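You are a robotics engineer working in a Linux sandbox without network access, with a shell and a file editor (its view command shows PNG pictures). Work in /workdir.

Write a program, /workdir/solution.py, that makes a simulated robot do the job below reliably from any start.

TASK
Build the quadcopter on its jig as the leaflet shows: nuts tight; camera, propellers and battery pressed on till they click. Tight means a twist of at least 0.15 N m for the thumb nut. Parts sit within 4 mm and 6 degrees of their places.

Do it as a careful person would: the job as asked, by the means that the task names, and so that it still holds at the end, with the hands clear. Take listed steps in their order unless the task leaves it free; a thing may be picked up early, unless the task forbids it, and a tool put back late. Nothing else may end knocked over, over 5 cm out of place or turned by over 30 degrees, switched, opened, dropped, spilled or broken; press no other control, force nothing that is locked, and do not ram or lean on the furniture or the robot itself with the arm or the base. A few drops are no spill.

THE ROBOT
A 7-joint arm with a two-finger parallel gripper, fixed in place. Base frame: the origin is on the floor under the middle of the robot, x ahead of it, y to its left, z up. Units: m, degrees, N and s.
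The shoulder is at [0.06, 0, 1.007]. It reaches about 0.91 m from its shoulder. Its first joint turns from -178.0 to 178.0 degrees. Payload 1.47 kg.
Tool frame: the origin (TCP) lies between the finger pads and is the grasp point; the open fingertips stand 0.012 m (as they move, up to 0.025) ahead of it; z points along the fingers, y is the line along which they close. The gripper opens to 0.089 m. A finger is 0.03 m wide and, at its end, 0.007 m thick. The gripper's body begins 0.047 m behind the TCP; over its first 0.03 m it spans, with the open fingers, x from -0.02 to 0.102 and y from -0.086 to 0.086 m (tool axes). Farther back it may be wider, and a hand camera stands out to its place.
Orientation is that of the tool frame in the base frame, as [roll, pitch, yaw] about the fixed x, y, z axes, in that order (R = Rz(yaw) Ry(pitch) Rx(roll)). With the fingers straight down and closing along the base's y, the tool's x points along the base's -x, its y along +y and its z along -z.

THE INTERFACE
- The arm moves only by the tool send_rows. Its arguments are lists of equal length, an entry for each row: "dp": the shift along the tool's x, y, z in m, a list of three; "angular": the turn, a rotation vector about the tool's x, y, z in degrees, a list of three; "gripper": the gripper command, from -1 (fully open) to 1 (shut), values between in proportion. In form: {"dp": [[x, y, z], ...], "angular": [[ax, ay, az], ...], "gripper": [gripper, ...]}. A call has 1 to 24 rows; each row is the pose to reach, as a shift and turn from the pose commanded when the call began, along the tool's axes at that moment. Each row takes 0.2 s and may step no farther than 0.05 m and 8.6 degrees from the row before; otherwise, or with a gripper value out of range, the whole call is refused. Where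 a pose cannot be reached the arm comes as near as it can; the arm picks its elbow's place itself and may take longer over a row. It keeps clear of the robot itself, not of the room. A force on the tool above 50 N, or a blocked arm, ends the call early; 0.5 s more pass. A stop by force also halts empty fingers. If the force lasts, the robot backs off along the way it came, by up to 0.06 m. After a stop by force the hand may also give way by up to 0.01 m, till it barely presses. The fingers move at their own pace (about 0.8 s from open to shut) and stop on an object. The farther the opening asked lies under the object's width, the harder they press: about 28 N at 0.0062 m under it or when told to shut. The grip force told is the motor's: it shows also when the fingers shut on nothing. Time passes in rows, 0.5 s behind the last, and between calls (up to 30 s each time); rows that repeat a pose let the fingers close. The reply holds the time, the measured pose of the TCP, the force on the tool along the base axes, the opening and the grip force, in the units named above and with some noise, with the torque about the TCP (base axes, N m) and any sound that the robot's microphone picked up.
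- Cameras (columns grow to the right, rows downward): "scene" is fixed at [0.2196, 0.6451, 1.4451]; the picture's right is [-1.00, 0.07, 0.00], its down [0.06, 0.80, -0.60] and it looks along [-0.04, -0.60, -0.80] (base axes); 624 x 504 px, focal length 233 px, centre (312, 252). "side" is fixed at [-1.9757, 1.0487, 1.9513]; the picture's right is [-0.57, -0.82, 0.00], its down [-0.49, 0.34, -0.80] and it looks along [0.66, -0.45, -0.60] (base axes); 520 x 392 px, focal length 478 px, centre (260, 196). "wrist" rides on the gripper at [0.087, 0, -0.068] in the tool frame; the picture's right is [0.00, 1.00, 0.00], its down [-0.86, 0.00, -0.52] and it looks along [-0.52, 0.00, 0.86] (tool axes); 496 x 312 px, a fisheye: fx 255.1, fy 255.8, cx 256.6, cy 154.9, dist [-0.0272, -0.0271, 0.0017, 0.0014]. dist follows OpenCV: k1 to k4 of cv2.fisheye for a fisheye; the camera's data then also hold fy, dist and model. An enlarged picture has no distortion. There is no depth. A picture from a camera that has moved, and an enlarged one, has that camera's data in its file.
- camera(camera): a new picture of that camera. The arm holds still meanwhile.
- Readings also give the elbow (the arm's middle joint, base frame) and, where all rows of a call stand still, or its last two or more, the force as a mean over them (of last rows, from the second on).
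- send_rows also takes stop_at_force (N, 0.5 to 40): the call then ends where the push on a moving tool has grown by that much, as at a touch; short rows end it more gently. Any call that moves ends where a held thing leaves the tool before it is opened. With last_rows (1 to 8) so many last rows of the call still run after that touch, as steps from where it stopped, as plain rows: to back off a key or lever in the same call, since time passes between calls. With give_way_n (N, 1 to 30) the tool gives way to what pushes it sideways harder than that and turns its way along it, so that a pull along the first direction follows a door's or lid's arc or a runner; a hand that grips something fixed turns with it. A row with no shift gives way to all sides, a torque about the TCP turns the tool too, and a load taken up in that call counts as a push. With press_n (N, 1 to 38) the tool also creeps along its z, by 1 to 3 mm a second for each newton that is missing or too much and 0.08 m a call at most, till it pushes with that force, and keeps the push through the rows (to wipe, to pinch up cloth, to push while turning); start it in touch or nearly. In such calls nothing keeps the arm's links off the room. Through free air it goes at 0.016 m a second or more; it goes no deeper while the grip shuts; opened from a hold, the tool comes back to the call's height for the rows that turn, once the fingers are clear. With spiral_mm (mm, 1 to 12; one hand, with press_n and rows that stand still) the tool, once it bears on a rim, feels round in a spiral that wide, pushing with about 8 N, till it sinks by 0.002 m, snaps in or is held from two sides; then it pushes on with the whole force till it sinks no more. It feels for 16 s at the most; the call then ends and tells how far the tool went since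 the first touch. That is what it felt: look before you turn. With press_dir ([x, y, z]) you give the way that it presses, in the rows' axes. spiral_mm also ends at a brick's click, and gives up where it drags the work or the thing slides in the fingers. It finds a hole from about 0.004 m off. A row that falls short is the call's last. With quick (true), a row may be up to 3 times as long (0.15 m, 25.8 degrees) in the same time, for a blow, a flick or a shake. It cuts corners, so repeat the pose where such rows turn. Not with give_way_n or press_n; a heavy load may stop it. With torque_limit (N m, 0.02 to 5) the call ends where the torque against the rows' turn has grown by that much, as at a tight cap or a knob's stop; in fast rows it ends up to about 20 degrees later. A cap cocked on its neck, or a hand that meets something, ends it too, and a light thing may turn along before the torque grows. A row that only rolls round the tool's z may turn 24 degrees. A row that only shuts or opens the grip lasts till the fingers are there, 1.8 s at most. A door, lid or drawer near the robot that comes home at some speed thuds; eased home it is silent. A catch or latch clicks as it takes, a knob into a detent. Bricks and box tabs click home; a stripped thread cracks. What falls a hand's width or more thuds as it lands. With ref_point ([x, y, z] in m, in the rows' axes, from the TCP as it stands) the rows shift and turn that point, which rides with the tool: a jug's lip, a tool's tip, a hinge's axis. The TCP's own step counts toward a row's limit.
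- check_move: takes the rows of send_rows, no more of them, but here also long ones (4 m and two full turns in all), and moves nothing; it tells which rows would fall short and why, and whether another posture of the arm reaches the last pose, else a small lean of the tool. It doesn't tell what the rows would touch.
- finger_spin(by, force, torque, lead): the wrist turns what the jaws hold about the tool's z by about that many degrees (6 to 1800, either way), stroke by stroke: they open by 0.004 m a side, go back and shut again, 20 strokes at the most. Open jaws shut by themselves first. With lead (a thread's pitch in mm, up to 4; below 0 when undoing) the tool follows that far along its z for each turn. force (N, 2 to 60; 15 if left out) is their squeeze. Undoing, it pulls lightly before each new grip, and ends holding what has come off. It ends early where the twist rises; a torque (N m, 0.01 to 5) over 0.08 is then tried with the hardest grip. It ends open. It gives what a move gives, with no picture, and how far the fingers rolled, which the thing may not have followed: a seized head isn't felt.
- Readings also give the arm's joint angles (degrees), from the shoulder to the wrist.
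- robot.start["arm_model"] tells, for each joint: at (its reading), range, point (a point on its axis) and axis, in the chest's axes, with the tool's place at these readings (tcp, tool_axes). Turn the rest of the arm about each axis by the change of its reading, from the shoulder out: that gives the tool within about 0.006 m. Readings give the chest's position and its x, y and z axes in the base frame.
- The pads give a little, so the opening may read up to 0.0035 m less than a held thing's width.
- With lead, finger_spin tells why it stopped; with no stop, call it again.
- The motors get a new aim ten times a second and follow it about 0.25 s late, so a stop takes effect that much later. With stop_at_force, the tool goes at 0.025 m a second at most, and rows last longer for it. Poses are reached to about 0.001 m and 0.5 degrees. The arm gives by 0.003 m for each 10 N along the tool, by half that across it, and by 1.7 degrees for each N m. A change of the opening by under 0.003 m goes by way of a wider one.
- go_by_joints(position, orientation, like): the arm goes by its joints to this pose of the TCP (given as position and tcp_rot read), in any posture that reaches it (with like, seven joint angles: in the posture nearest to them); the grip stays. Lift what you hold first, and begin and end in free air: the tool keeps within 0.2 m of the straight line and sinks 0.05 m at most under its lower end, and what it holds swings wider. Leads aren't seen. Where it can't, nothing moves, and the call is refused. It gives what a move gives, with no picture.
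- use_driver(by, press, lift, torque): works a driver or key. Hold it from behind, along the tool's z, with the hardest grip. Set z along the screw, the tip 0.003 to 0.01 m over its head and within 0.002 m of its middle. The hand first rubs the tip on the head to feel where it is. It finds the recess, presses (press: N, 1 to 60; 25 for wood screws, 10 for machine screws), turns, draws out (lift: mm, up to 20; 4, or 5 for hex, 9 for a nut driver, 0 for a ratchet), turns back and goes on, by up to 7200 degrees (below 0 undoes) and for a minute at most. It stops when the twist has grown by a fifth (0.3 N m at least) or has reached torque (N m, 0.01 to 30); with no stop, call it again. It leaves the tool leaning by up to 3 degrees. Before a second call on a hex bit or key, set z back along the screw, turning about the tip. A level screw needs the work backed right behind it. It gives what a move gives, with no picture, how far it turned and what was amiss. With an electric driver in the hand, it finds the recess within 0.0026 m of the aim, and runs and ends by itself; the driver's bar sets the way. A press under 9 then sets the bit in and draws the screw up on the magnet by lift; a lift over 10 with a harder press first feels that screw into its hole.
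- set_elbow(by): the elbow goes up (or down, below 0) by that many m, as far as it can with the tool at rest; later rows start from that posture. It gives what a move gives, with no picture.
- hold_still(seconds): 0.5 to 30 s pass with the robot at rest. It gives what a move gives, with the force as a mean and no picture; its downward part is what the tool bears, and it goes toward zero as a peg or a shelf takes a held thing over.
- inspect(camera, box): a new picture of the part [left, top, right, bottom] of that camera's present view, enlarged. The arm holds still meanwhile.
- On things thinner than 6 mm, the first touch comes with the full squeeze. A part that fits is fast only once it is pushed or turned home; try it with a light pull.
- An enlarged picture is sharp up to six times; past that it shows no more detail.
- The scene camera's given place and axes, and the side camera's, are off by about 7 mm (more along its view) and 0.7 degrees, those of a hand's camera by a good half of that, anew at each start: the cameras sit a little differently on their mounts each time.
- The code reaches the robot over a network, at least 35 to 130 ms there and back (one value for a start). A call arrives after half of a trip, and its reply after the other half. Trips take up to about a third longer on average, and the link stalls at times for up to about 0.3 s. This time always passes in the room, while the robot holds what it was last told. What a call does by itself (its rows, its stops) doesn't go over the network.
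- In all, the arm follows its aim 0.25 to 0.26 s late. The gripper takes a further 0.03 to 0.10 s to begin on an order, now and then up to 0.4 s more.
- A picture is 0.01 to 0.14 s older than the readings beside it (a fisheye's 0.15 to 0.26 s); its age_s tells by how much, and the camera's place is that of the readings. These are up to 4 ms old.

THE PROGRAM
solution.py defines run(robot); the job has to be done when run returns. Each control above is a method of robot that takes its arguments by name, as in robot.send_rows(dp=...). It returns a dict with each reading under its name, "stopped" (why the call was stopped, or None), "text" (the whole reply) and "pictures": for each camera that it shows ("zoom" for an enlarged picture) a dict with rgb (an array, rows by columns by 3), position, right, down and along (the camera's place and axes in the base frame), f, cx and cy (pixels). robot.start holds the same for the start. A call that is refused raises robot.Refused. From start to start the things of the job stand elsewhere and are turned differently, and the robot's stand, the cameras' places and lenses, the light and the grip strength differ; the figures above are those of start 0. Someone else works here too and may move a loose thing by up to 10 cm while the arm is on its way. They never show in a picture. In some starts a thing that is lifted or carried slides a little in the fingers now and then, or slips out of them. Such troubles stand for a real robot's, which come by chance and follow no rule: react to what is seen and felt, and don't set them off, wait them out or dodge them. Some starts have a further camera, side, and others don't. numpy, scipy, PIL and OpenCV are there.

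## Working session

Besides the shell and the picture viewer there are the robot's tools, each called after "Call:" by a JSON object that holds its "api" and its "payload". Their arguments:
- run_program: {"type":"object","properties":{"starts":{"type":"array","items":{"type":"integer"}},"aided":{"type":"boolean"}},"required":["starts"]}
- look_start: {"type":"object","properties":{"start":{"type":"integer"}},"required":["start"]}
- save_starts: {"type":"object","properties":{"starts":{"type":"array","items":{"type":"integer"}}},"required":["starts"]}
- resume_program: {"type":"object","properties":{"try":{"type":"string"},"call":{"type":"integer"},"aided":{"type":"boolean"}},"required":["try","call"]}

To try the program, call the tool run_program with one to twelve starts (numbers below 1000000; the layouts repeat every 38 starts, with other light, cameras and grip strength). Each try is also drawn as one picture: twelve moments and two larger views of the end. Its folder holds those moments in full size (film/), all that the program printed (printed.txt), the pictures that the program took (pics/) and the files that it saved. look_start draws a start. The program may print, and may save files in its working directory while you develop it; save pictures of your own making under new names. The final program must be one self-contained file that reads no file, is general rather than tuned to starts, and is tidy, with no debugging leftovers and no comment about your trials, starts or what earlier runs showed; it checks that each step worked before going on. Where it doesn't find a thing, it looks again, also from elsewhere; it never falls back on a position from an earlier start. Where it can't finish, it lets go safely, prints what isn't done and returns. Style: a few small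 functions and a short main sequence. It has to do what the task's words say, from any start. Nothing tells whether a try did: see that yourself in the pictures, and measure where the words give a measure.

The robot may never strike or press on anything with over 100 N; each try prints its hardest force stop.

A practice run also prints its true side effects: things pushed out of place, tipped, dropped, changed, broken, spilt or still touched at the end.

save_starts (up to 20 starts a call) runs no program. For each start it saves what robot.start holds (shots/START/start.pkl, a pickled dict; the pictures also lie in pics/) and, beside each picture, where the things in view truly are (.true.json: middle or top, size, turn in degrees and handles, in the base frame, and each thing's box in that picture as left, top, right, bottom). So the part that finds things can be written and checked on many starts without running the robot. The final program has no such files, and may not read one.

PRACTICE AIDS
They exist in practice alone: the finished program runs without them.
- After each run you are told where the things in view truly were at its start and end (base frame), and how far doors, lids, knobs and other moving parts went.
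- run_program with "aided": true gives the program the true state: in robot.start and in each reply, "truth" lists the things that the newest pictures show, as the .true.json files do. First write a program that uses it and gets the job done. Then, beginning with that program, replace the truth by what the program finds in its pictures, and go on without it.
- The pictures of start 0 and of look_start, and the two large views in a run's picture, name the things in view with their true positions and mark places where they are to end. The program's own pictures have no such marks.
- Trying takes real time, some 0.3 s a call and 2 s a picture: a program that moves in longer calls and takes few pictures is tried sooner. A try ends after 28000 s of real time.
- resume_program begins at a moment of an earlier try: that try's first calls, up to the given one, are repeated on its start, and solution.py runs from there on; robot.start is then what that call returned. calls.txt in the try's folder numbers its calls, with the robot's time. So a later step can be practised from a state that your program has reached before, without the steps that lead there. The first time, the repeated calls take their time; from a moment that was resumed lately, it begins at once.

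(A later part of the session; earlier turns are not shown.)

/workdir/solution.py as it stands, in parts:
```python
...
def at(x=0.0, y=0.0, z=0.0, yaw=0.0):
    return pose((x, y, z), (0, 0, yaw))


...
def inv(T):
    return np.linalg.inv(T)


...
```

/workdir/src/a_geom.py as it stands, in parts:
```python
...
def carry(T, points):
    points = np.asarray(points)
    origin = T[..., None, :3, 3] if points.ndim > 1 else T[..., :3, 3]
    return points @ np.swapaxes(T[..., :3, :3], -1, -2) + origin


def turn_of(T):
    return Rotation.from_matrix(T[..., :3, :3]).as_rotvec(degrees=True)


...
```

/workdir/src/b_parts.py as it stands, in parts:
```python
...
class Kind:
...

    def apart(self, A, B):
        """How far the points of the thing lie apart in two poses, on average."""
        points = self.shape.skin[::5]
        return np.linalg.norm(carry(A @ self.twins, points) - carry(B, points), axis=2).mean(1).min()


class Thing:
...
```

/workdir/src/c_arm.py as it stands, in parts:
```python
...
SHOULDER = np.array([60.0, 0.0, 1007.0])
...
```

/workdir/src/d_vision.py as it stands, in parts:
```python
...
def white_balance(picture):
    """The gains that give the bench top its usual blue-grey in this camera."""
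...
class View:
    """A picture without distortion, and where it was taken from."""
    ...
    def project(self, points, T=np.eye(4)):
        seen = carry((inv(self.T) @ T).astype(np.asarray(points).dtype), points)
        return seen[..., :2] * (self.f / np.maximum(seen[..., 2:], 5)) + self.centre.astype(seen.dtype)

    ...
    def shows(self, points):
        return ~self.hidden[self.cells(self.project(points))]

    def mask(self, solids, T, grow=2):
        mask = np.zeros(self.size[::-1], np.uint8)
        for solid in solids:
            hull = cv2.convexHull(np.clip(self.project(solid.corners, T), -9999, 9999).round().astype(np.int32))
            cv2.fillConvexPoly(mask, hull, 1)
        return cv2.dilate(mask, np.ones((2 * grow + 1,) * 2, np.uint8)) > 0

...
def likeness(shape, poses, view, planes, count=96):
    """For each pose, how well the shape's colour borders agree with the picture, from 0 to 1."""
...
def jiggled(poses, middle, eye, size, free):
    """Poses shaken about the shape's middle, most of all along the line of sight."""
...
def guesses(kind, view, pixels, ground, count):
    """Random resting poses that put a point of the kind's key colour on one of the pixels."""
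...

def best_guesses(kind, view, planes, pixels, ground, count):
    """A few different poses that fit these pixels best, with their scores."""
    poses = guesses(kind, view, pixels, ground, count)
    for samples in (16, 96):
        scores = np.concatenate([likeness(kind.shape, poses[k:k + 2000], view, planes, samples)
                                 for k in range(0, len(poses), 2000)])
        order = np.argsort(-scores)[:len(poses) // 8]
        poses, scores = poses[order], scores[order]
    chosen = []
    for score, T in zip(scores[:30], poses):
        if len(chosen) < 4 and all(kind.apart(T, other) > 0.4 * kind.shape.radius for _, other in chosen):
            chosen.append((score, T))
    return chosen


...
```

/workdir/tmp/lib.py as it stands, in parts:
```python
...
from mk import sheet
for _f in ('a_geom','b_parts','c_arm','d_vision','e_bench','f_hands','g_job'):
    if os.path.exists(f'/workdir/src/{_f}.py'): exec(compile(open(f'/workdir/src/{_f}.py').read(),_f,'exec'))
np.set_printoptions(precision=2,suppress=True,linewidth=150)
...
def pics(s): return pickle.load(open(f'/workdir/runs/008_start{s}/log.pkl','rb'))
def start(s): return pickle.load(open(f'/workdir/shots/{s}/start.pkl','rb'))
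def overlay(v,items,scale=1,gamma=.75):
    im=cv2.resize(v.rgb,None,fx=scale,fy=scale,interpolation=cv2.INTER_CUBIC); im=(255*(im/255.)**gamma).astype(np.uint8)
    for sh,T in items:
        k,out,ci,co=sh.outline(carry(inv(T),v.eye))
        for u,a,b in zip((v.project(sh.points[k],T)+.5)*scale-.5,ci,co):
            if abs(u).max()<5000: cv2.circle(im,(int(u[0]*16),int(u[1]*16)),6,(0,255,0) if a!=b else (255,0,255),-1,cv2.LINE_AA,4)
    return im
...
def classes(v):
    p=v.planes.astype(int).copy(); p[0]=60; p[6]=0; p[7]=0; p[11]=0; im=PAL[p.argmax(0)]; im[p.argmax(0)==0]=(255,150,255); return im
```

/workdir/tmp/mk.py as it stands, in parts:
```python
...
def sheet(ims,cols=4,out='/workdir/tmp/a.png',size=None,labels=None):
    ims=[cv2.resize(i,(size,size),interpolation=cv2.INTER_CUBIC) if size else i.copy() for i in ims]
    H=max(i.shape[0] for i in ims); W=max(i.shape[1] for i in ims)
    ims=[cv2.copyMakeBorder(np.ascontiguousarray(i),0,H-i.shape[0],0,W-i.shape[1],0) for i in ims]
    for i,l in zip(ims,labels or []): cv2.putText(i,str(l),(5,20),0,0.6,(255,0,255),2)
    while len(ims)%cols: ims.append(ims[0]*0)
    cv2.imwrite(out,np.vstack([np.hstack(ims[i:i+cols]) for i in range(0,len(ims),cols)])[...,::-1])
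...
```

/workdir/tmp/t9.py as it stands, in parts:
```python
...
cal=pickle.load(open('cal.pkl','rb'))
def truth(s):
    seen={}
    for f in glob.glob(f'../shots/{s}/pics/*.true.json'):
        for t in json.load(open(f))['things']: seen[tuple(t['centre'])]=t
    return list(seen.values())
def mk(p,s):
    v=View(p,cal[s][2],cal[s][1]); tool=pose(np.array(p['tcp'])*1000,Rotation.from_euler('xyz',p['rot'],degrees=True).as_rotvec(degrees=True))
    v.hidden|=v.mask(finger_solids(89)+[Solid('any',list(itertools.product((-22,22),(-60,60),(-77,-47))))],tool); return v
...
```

```bash
cd /workdir && cat > tmp/ed.py <<'E'
def sub(p,a,b):
    p='/workdir/src/'+p+'.py' if '/' not in p else p
    s=open(p).read(); assert s.count(a)==1,(p,s.count(a),a); open(p,'w').write(s.replace(a,b))
def func(p,name,new):
    """replace a def (top-level or method) by new text"""
    import ast
    p='/workdir/src/'+p+'.py'; s=open(p).read(); L=s.split('\n')
    n=[n for n in ast.walk(ast.parse(s)) if isinstance(n,(ast.FunctionDef,ast.ClassDef)) and n.name==name]; assert len(n)==1,(name,len(n)); n=n[0]
    a=min([n.lineno]+[d.lineno for d in n.decorator_list])-1
    L[a:n.end_lineno]=new.strip('\n').split('\n') if new.strip() else []
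    open(p,'w').write('\n'.join(L))
E
cd tmp && python - <<'E'
from ed import *
func('d_vision','best_guesses','''
def distinct(kind, poses, scores, count):
    """The best poses that differ from each other, with their scores."""
    order = np.argsort(-scores)[:12 * count]
    poses, scores = poses[order], scores[order]
    marks = carry(poses[:, None] @ kind.twins[::max(len(kind.twins) // 6, 1)], np.array([kind.shape.low, kind.shape.high]))
    chosen, free = [], np.ones(len(poses), bool)
    while free.any() and len(chosen) < count:
        chosen.append(np.argmax(free))
        free &= np.linalg.norm(marks - marks[chosen[-1], 0], axis=3).max(2).min(1) > 0.3 * kind.shape.radius
    return poses[chosen], scores[chosen]


def best_guesses(kind, view, planes, pixels, ground, count):
    """A few different poses that fit these pixels best, with their scores."""
    def score(poses, samples):
        return np.concatenate([likeness(kind.shape, poses[k:k + 2000], view, planes, samples)
                               for k in range(0, len(poses), 2000)]) - kind.unrest(poses)

    poses = guesses(kind, view, pixels, ground, count)
    poses = poses[np.argsort(-score(poses, 16))[:count // 8]]
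    poses, scores = distinct(kind, poses, score(poses, 48), 48)
    free = (1, 2, 2, 2) if kind.loose else (4, 0, 0, 0.6)
    for size in (4, 3, 2.5, 2, 1.5):
        trials = np.concatenate([poses, jiggled(np.tile(poses, (24, 1, 1)), kind.shape.middle, view.eye, size, free)])
        scores = score(trials, 48).reshape(25, -1)
        poses = trials[np.argmax(scores, 0) * len(poses) + np.arange(len(poses))]
    return list(zip(*distinct(kind, poses, score(poses, 96), 4)[::-1]))
''')
sub('b_parts','''    def apart(self, A, B):''','''    def unrest(self, poses):
        """A small penalty for leaning away from the ways in which the thing lies by itself."""
        ups = np.array([R[2, :3] for R in self.rests])
        if len(self.twins) > 2:
            off = np.abs(np.arccos(np.clip(poses[:, 2, 2:3], -1, 1)) - np.arccos(ups[:, 2]))
        else:
            off = np.arccos(np.clip(poses[:, 2, :3] @ ups.T, -1, 1))
        return (0.07 * off + 0.3 * np.maximum(off - 0.45, 0) + 0.02 * (ups[:, 2] < 1)).min(1)

    def apart(self, A, B):''')
sub('e_bench','return fit - 0.01 * np.maximum(-gap - 1, 0) - 0.003 * np.maximum(gap - 1, 0)','return fit - kind.unrest(poses) - 0.01 * np.maximum(-gap - 1, 0) - 0.003 * np.maximum(gap - 1, 0)')
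sub('e_bench','np.clip(area * 5, 2500, 20000)','np.clip(area * 8, 4000, 30000)')
sub('e_bench','    heights = 30 * strange + np.minimum','''    foreign = cv2.morphologyEx((tan & ~covered).astype(np.uint8), cv2.MORPH_OPEN, np.ones((7, 7)))
    foreign = cv2.morphologyEx(foreign, cv2.MORPH_CLOSE, np.ones((21, 21))) * strange
    heights = 30 * strange + 10 * foreign + np.minimum''')
sub('e_bench','bare, covered = table_mask(views, frame, things)','bare, tan, covered = table_mask(views, frame, things)')
func('e_bench','table_mask','''
def table_mask(views, frame, things):
    """Which cells of a 2 mm grid show bare bench top, which mostly card, and which may be hidden by known things."""
    points, size = grid_points(frame, GRID[1], 2)
    bare, covered = np.zeros((2, len(points)), bool)
    tan = np.zeros(len(points))
    for view in views:
        cells, shown = view.cells(view.project(points)), view.shows(points)
        table = (view.planes[COLOURS.index("table")] > 100).astype(np.uint8)
        bare |= shown & (cv2.morphologyEx(table, cv2.MORPH_OPEN, np.ones((3, 3)))[cells] > 0)
        tan += shown * (view.planes[COLOURS.index("tan")][cells] - 128.0)
        for thing in things:
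            if view.shows(thing.skin).any():
                covered |= shown & view.mask(thing.shape.solids, thing.T, 3)[cells]
    _, labels, stats, _ = cv2.connectedComponentsWithStats(bare.reshape(size).astype(np.uint8))
    return np.isin(labels, 1 + np.flatnonzero(stats[1:, 4] > 300)), tan.reshape(size) > 0, covered.reshape(size)
''')
sub('e_bench','standing = self.backdrop.heights > 100','standing = self.backdrop.heights > 35')
E
time python t9.py "(0,1,2,5,4,6,7,8,9,10,11)"
```

```text
arm card 0.86 [  23.63 -261.72   -8.18] -0.4 plate card 0.74 [ 21.64 257.99  -7.57] -0.5 
start 0 3.9 14.1 s missing []
scp 0.88 d2 t1/0 | fcl 0.85 d2 t1/0 | bpo 0.81 d12 t3/0 | tpo 0.94 d4 t2/0 | ba 1.00 t9 | sl 0.96 d2 t2/0 | sl 0.94 d1 t3/0 | tnh 1.00 t2 | tnh 1.00 t13 | ymae 0.87 d2 t8/10 | ymae 0.85 d1 t14/14 | rmae 0.94 d5 t6/7 | rmae 0.91 d2 t4/3 | ype 0.96 d11 t16/18 | ype 0.92 d1 t4/0 | rpe 1.00 d2 t11/13 | rpe 0.89 d5 t4/0 | cpl 0.95 d3 t1/0 | ca 0.95 t2
arm card 0.78 [  26.66 -262.07   -8.  ] 0.5 plate card 0.80 [ -4.09 271.82  -8.41] -0.1 
start 1 3.4 13.8 s missing []
scp 0.87 d2 t0/0 | fcl 0.87 d2 t1/0 | bpo 0.87 d2 t1/0 | tpo 0.95 d1 t3/0 | ba 1.00 t2 | sl 1.00 d1 t0/0 | sl 1.00 d2 t2/0 | tnh 1.00 d1 t3/0 | tnh 0.99 t10 | ymae 0.92 d2 t98/98 | ymae 0.85 d1 t0/0 | rmae 0.96 d2 t4/4 | rmae 0.91 d2 t2/1 | ype 1.00 d2 t6/6 | ype 1.00 d3 t1/0 | rpe 1.00 d2 t11/12 | rpe 1.00 d1 t5/0 | cpl 1.00 d2 t11/12 | ca 0.89 t3
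arm card 0.82 [  25.59 -261.74   -8.18] 0.0 plate card 0.75 [ 17.57 252.91  -8.05] -0.4 
start 2 3.6 12.7 s missing []
scp 0.95 d2 t1/0 | fcl 0.87 d1 t1/0 | bpo 1.00 d2 t2/3 | tpo 0.95 d2 t2/0 | ba 0.88 t22 | sl 1.00 d1 t1/0 | sl 1.00 d1 t0/0 | tnh 1.00 d2 t1/0 | tnh 1.00 t3 | ymae 0.93 d2 t1/0 | ymae 0.90 d1 t1/0 | rmae 0.95 d1 t7/8 | rmae 0.90 d2 t5/6 | ype 1.00 d2 t7/7 | ype 0.98 d1 t1/1 | rpe 1.00 d2 t1/0 | rpe 1.00 d1 t15/16 | cpl 1.00 d2 t15/12 | ca 0.89 t16
arm card 0.80 [  68.19 -268.6    -7.86] 0.6 plate card 0.82 [ 18.11 258.46  -7.91] 0.2 
start 5 3.3 12.7 s missing []
scp 0.86 d2 t1/0 | fcl 0.87 d2 t1/0 | bpo 1.00 d1 t6/6 | tpo 0.95 d2 t1/0 | ba 0.96 t8 | sl 1.00 d1 t1/0 | sl 1.00 d2 t1/0 | tnh 1.00 t6 | tnh 0.99 d3 t15/0 | ymae 0.90 d1 t1/0 | ymae 0.84 d1 t16/14 | rmae 0.87 d3 t1/0 | rmae 0.90 d1 t0/0 | ype 1.00 d2 t1/0 | ype 1.00 d3 t14/14 | rpe 1.00 d3 t13/15 | rpe 0.92 d1 t23/23 | cpl 0.72 t3 | ca 0.92 t5
arm card 0.76 [  36.74 -286.66   -8.51] -1.3 plate card 0.69 [ 14.77 259.54  -7.94] -1.0 
start 4 4.0 15.6 s missing []
scp 0.86 d1 t1/0 | fcl 0.74 d1 t2/0 | bpo 0.91 d3 t5/4 | tpo 0.90 d1 t2/0 | ba 1.00 t9 | sl 1.00 d3 t8/0 | sl 0.99 d1 t1/0 | tnh 1.00 d1 t7/0 | tnh 1.00 t2 | ymae 0.92 d2 t1/0 | ymae 0.81 d2 t2/0 | rmae 0.96 d0 t5/3 | rmae 0.87 d1 t8/6 | ype 1.00 d1 t2/0 | ype 1.00 d7 t3/0 | rpe 1.00 d1 t1/0 | rpe 1.00 d2 t2/0 | cpl 1.00 d2 t9/9 | ca 0.97 t7
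arm card 0.81 [  26.64 -262.19   -8.12] 0.2 plate card 0.79 [ 18.88 257.53  -8.55] 0.5 
start 6 4.1 14.8 s missing []
scp 0.86 d1 t0/0 | fcl 0.90 d1 t1/0 | bpo 0.98 d1 t10/9 | tpo 0.94 d1 t2/0 | ba 0.96 t2 | sl 1.00 d1 t94/90 | sl 0.98 d2 t4/0 | tnh 0.98 t2 | tnh 0.92 t30 | ymae 0.97 d1 t1/0 | ymae 0.60 t108 | rmae 0.96 d2 t2/0 | rmae 0.91 d1 t10/11 | ype 1.00 d1 t0/0 | ype 1.00 d2 t0/0 | rpe 1.00 d1 t2/0 | rpe 1.00 d2 t2/0 | cpl 1.00 d1 t1/0 | ca 0.97 t1
arm card 0.81 [  24.59 -262.14   -8.25] -0.3 plate card 0.76 [ 20.72 257.25  -7.89] -0.3 
start 7 4.1 13.7 s missing ['yellow motor arm']
scp 0.86 d2 t1/0 | fcl 0.89 d2 t0/0 | bpo 0.89 d4 t0/0 | tpo 0.94 d1 t4/0 | ba 1.00 t11 | sl 1.00 d1 t0/0 | sl 0.98 d1 t1/0 | tnh 1.00 t43 | tnh 1.00 t15 | ymae 0.92 d1 t1/0 | rmae 0.93 d3 t2/0 | rmae 0.91 d1 t1/0 | ype 1.00 d2 t1/0 | ype 1.00 d2 t29/30 | rpe 1.00 d2 t1/0 | rpe 0.96 d1 t2/0 | cpl 0.95 d2 t1/0 | ca 0.86 t39
arm card 0.82 [  25.11 -262.4    -8.5 ] 0.1 plate card 0.80 [ 19.69 257.42  -8.39] 0.1 
start 8 4.3 17.1 s missing []
scp 0.96 d2 t1/0 | fcl 0.87 d1 t0/0 | bpo 0.99 d2 t6/6 | tpo 0.93 d2 t3/0 | ba 0.97 t3 | sl 1.00 d2 t0/0 | sl 1.00 d2 t0/0 | tnh 1.00 t3 | tnh 1.00 d3 t16/0 | ymae 0.94 d2 t1/0 | ymae 0.90 d3 t2/0 | rmae 0.97 d2 t4/0 | rmae 0.90 d1 t10/11 | ype 1.00 d2 t2/2 | ype 1.00 d2 t1/0 | rpe 1.00 d2 t0/0 | rpe 1.00 d2 t16/15 | cpl 1.00 d1 t9/9 | ca 0.92 t12
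arm card 0.80 [  33.01 -283.99   -8.24] 3.7 plate card 0.70 [ 36.26 286.18  -8.16] -4.5 
start 9 4.2 12.7 s missing []
scp 0.92 d2 t0/0 | fcl 0.88 d1 t0/0 | bpo 0.88 d2 t0/0 | tpo 0.95 d1 t3/0 | ba 1.00 t6 | sl 1.00 d1 t1/0 | sl 1.00 d6 t1/0 | tnh 1.00 t1 | tnh 1.00 d1 t53/51 | ymae 0.93 d3 t1/0 | ymae 0.92 d2 t4/4 | rmae 0.96 d0 t5/6 | rmae 0.78 d3 t11/14 | ype 1.00 d4 t5/5 | ype 0.93 d1 t2/1 | rpe 1.00 d2 t14/15 | rpe 1.00 d1 t0/0 | cpl 0.97 d3 t12/9 | ca 0.99 t3
arm card 0.76 [  25.03 -262.2    -8.46] -0.1 plate card 0.84 [ 20.58 257.92  -8.36] -0.1 
start 10 3.7 13.4 s missing ['yellow motor arm']
scp 0.92 d1 t1/0 | fcl 0.89 d1 t1/0 | bpo 0.79 d2 t0/0 | tpo 0.94 d1 t2/0 | ba 0.88 t3 | sl 1.00 d0 t0/0 | sl 0.99 d1 t1/0 | tnh 1.00 d0 t2/0 | tnh 0.97 t17 | ymae 0.92 d1 t8/8 | rmae 0.97 d2 t1/0 | rmae 0.89 d0 t8/7 | ype 1.00 d1 t10/11 | ype 1.00 d1 t1/0 | rpe 1.00 d1 t1/0 | rpe 1.00 d1 t0/0 | cpl 1.00 d1 t11/9 | ca 1.00 t5
arm card 0.79 [  27.83 -262.53   -7.89] 0.9 plate card 0.78 [ 37.55 254.05  -8.01] -0.0 
start 11 3.4 13.4 s missing []
scp 0.82 d3 t0/0 | fcl 0.82 d2 t2/0 | bpo 0.84 d2 t0/0 | tpo 0.94 d1 t2/0 | ba 0.97 t8 | sl 0.98 d2 t5/0 | sl 1.00 d1 t2/0 | tnh 1.00 d3 t5/0 | tnh 1.00 t12 | ymae 0.97 d2 t1/0 | ymae 0.90 d1 t7/6 | rmae 0.89 d2 t2/0 | rmae 0.89 d3 t1/0 | ype 1.00 d4 t1/0 | ype 0.98 d3 t29/30 | rpe 1.00 d4 t1/0 | rpe 0.91 d2 t3/0 | cpl 0.92 d1 t0/0 | ca 0.95 t2
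real	3m27.180s
user	5m24.938s
sys	0m1.058s
```

```bash
cd /workdir/tmp && cat > u4.py <<'E'
from t9 import *
ims=[]
for s in (5,):
    L=pics(s); w=mk(L[0],s); vs=[mk(p,s) for p in L if p['tag']=='survey' ]+[mk(L[2],s)]
    tr=truth(s); e=[t for t in tr if t['name'].startswith('clamp')][0]; print(e)
    sc=Scene(cal[s][0],[w])
    for k in CARDS: sc.things.append(Thing(k,find_card(k,[w]+vs,cal[s][0])[0],False))
    sc.chart([w]+vs); sc.update(vs)
    th=sc.loose(CLAMP)[0]; print(th.middle,th.fit)
    for t in (th,Thing(CLAMP,at(*np.array(e['centre'])*1000))):
      for v in sc.views_of(t,vs)[:2]:
        ims+=[overlay(v,[(CLAMP.shape,th.T)],1),classes(v)]
sheet(ims,4)
E
python u4.py
```

```text
{'name': 'clamp plate', 'centre': [0.739, 0.101, 0.766], 'size': [0.044, 0.108, 0.022], 'yaw': -17.0, 'tilt': 0, 'foot_top_z': [0.755, 0.777], 'box': [412, 226, 445, 241]}
[739.71 100.86 767.53] 0.7881789587553006
```

View /workdir/tmp/a.png

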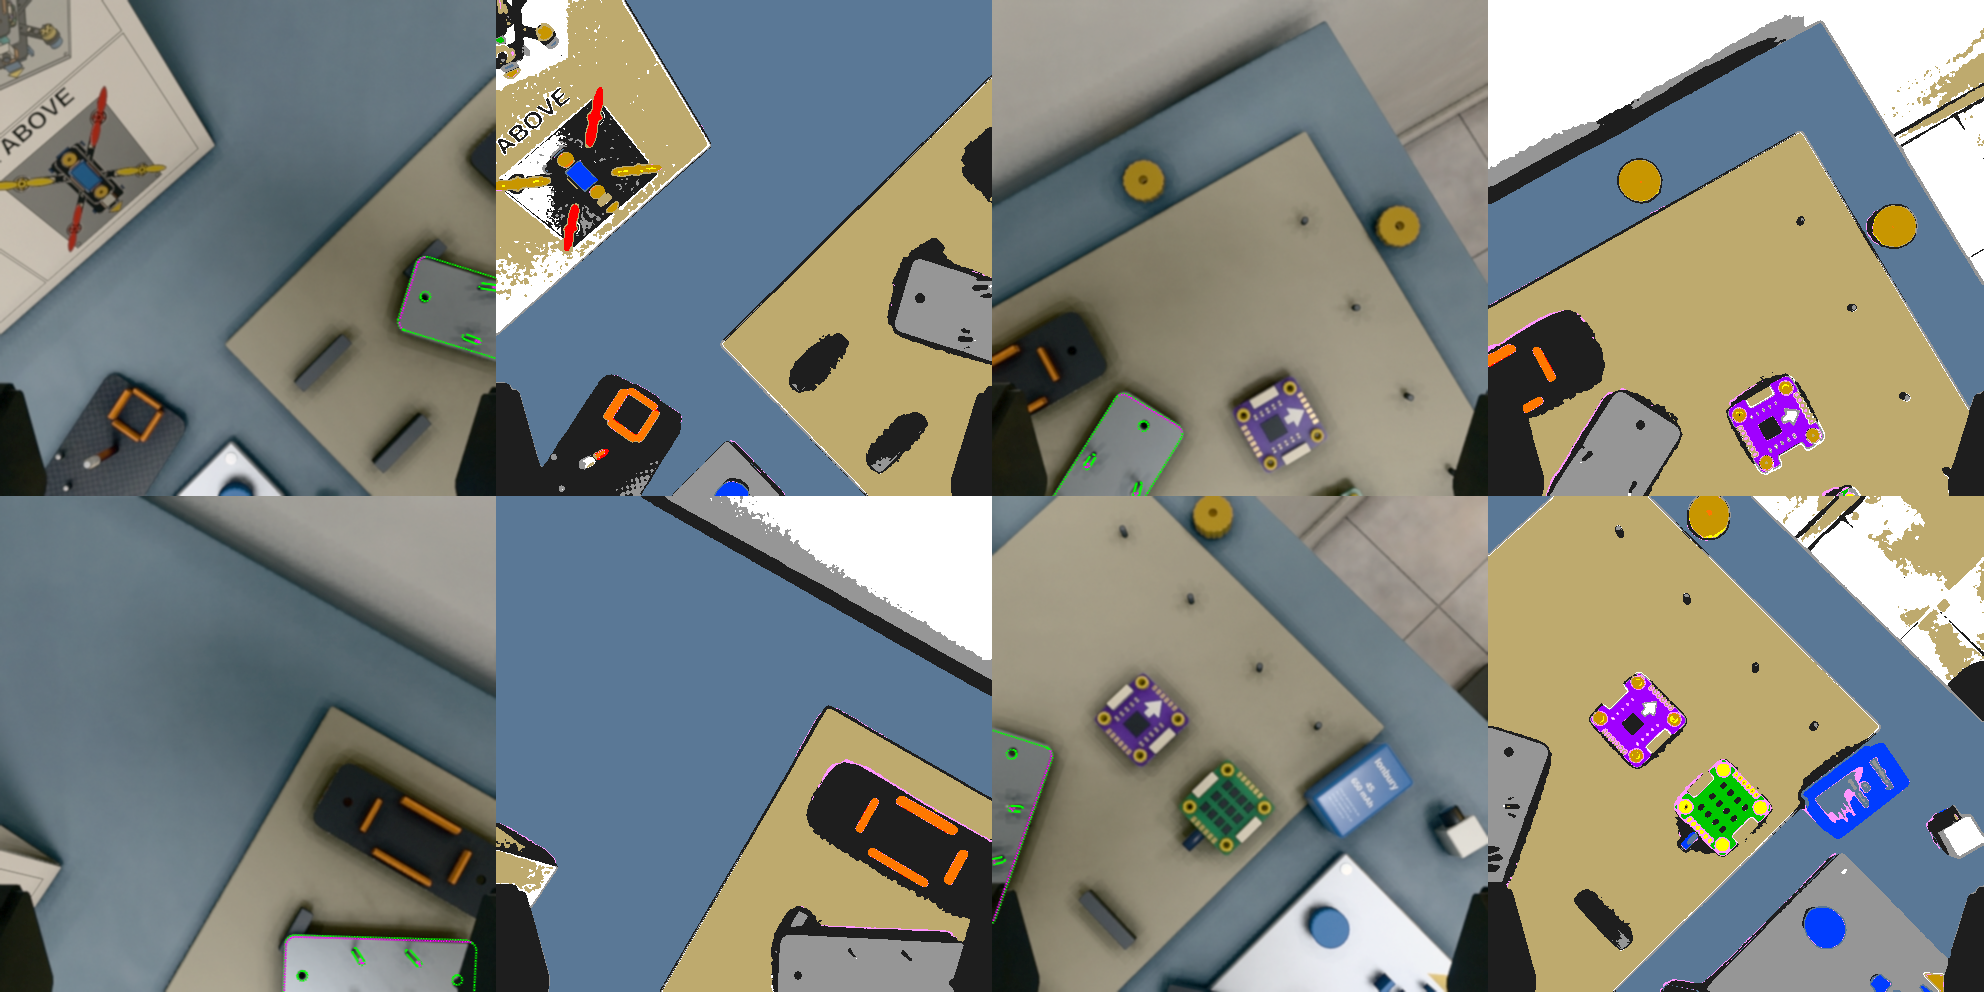

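```bash
cd /workdir/tmp && cat > u5.py <<'E'
from t9 import *
for s in range(20):
    st=start(s); p=st['pictures']['scene']; t=time.time()
    v=View(p,white_balance(p)); T,sc=find_jig(v)
    e=[t for t in truth(s) if t['name'].startswith('speed')][0]
    B=at(e['centre'][0]*1000,e['centre'][1]*1000,748,e['yaw'])
    ref=cal[s][0] if s in cal else B@at(-165,62,0,-90)
    d=inv(ref)@T
    print(s,'%.2f'%sc,d[:3,3].round(),turn_of(d).round(),'%.1fs'%(time.time()-t),'shoulder',carry(inv(ref),SHOULDER).round(),'tcp',carry(inv(ref),np.array(st['position'])*1000).round(), 'j3',st['joint angles'][2])
E
python u5.py
```

```text
0 0.77 [12.  4.  3.] [-0.  0. -1.] 0.5s shoulder [517. -55. 258.] tcp [318. 298. 304.] j3 60.3
1 0.67 [ 8. -3.  2.] [-0. -0.  0.] 0.4s shoulder [518.  -0. 258.] tcp [111.  68. 302.] j3 -10.2
2 0.90 [-10.  -0.   5.] [-0. -0.  1.] 0.4s shoulder [518. -53. 259.] tcp [119. -24. 341.] j3 -1.9
3 0.85 [-10.  -4.   3.] [ 0.  0. -0.] 0.4s shoulder [464.  -4. 259.] tcp [ -9. -72. 332.] j3 2.4
4 0.69 [-1. -1. -7.] [-0.  0. -1.] 0.3s shoulder [ 398. -147.  259.] tcp [125. 163. 311.] j3 0.1
5 0.84 [3. 4. 1.] [-0.  0.  0.] 0.4s shoulder [ 519. -150.  259.] tcp [ 53. -35. 343.] j3 7.4
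6 0.69 [  6.   8. -10.] [-0. -0. -1.] 0.5s shoulder [518. -51. 258.] tcp [ 110. -260.  262.] j3 2.9
7 0.74 [ 2. -7. 10.] [ 0.  0. -1.] 0.4s shoulder [518. -54. 258.] tcp [  80. -189.  302.] j3 2.3
8 0.76 [ 0. 13.  7.] [-0. -0.  1.] 0.4s shoulder [467.  49. 258.] tcp [182. 179. 343.] j3 -30.6
9 0.71 [-3. -4.  9.] [-0.  0.  1.] 0.4s shoulder [517. -52. 259.] tcp [ 175. -156.  291.] j3 -0.7
10 0.60 [ 3.  8. 10.] [-0.  0.  1.] 0.4s shoulder [518. -53. 259.] tcp [361. 338. 285.] j3 19.6
11 0.69 [-8.  4. -7.] [ 0. -0.  0.] 0.4s shoulder [517. -48. 259.] tcp [  83. -126.  289.] j3 0.8
12 0.69 [ 3.  1. -4.] [ 0.  0. -0.] 0.3s shoulder [564.  46. 259.] tcp [ 168. -181.  256.] j3 3.4
13 0.80 [ 4. -3. -7.] [0. 0. 0.] 0.3s shoulder [ 464. -154.  259.] tcp [ 147. -192.  241.] j3 0.0
14 0.70 [ 8.  1. 16.] [0. 0. 0.] 0.3s shoulder [397. -46. 259.] tcp [  5.  56. 250.] j3 64.6
15 0.81 [-10. -10.  11.] [0. 0. 0.] 0.4s shoulder [ 464. -104.  259.] tcp [222. 135. 316.] j3 -47.6
16 0.81 [-5. -7.  7.] [ 0.  0. -0.] 0.4s shoulder [564.  46. 259.] tcp [321. 305. 340.] j3 -48.7
17 0.85 [ 49. -22.  -5.] [0. 0. 5.] 0.3s shoulder [455. -86. 259.] tcp [ 61.  11. 255.] j3 64.3
18 0.84 [30.  9. 11.] [ 0.  0. -1.] 0.3s shoulder [425. -40. 259.] tcp [  40. -168.  280.] j3 -59.2
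19 0.77 [32.  2.  1.] [0. 0. 1.] 0.3s shoulder [430.   9. 259.] tcp [  65. -156.  260.] j3 -42.2
```

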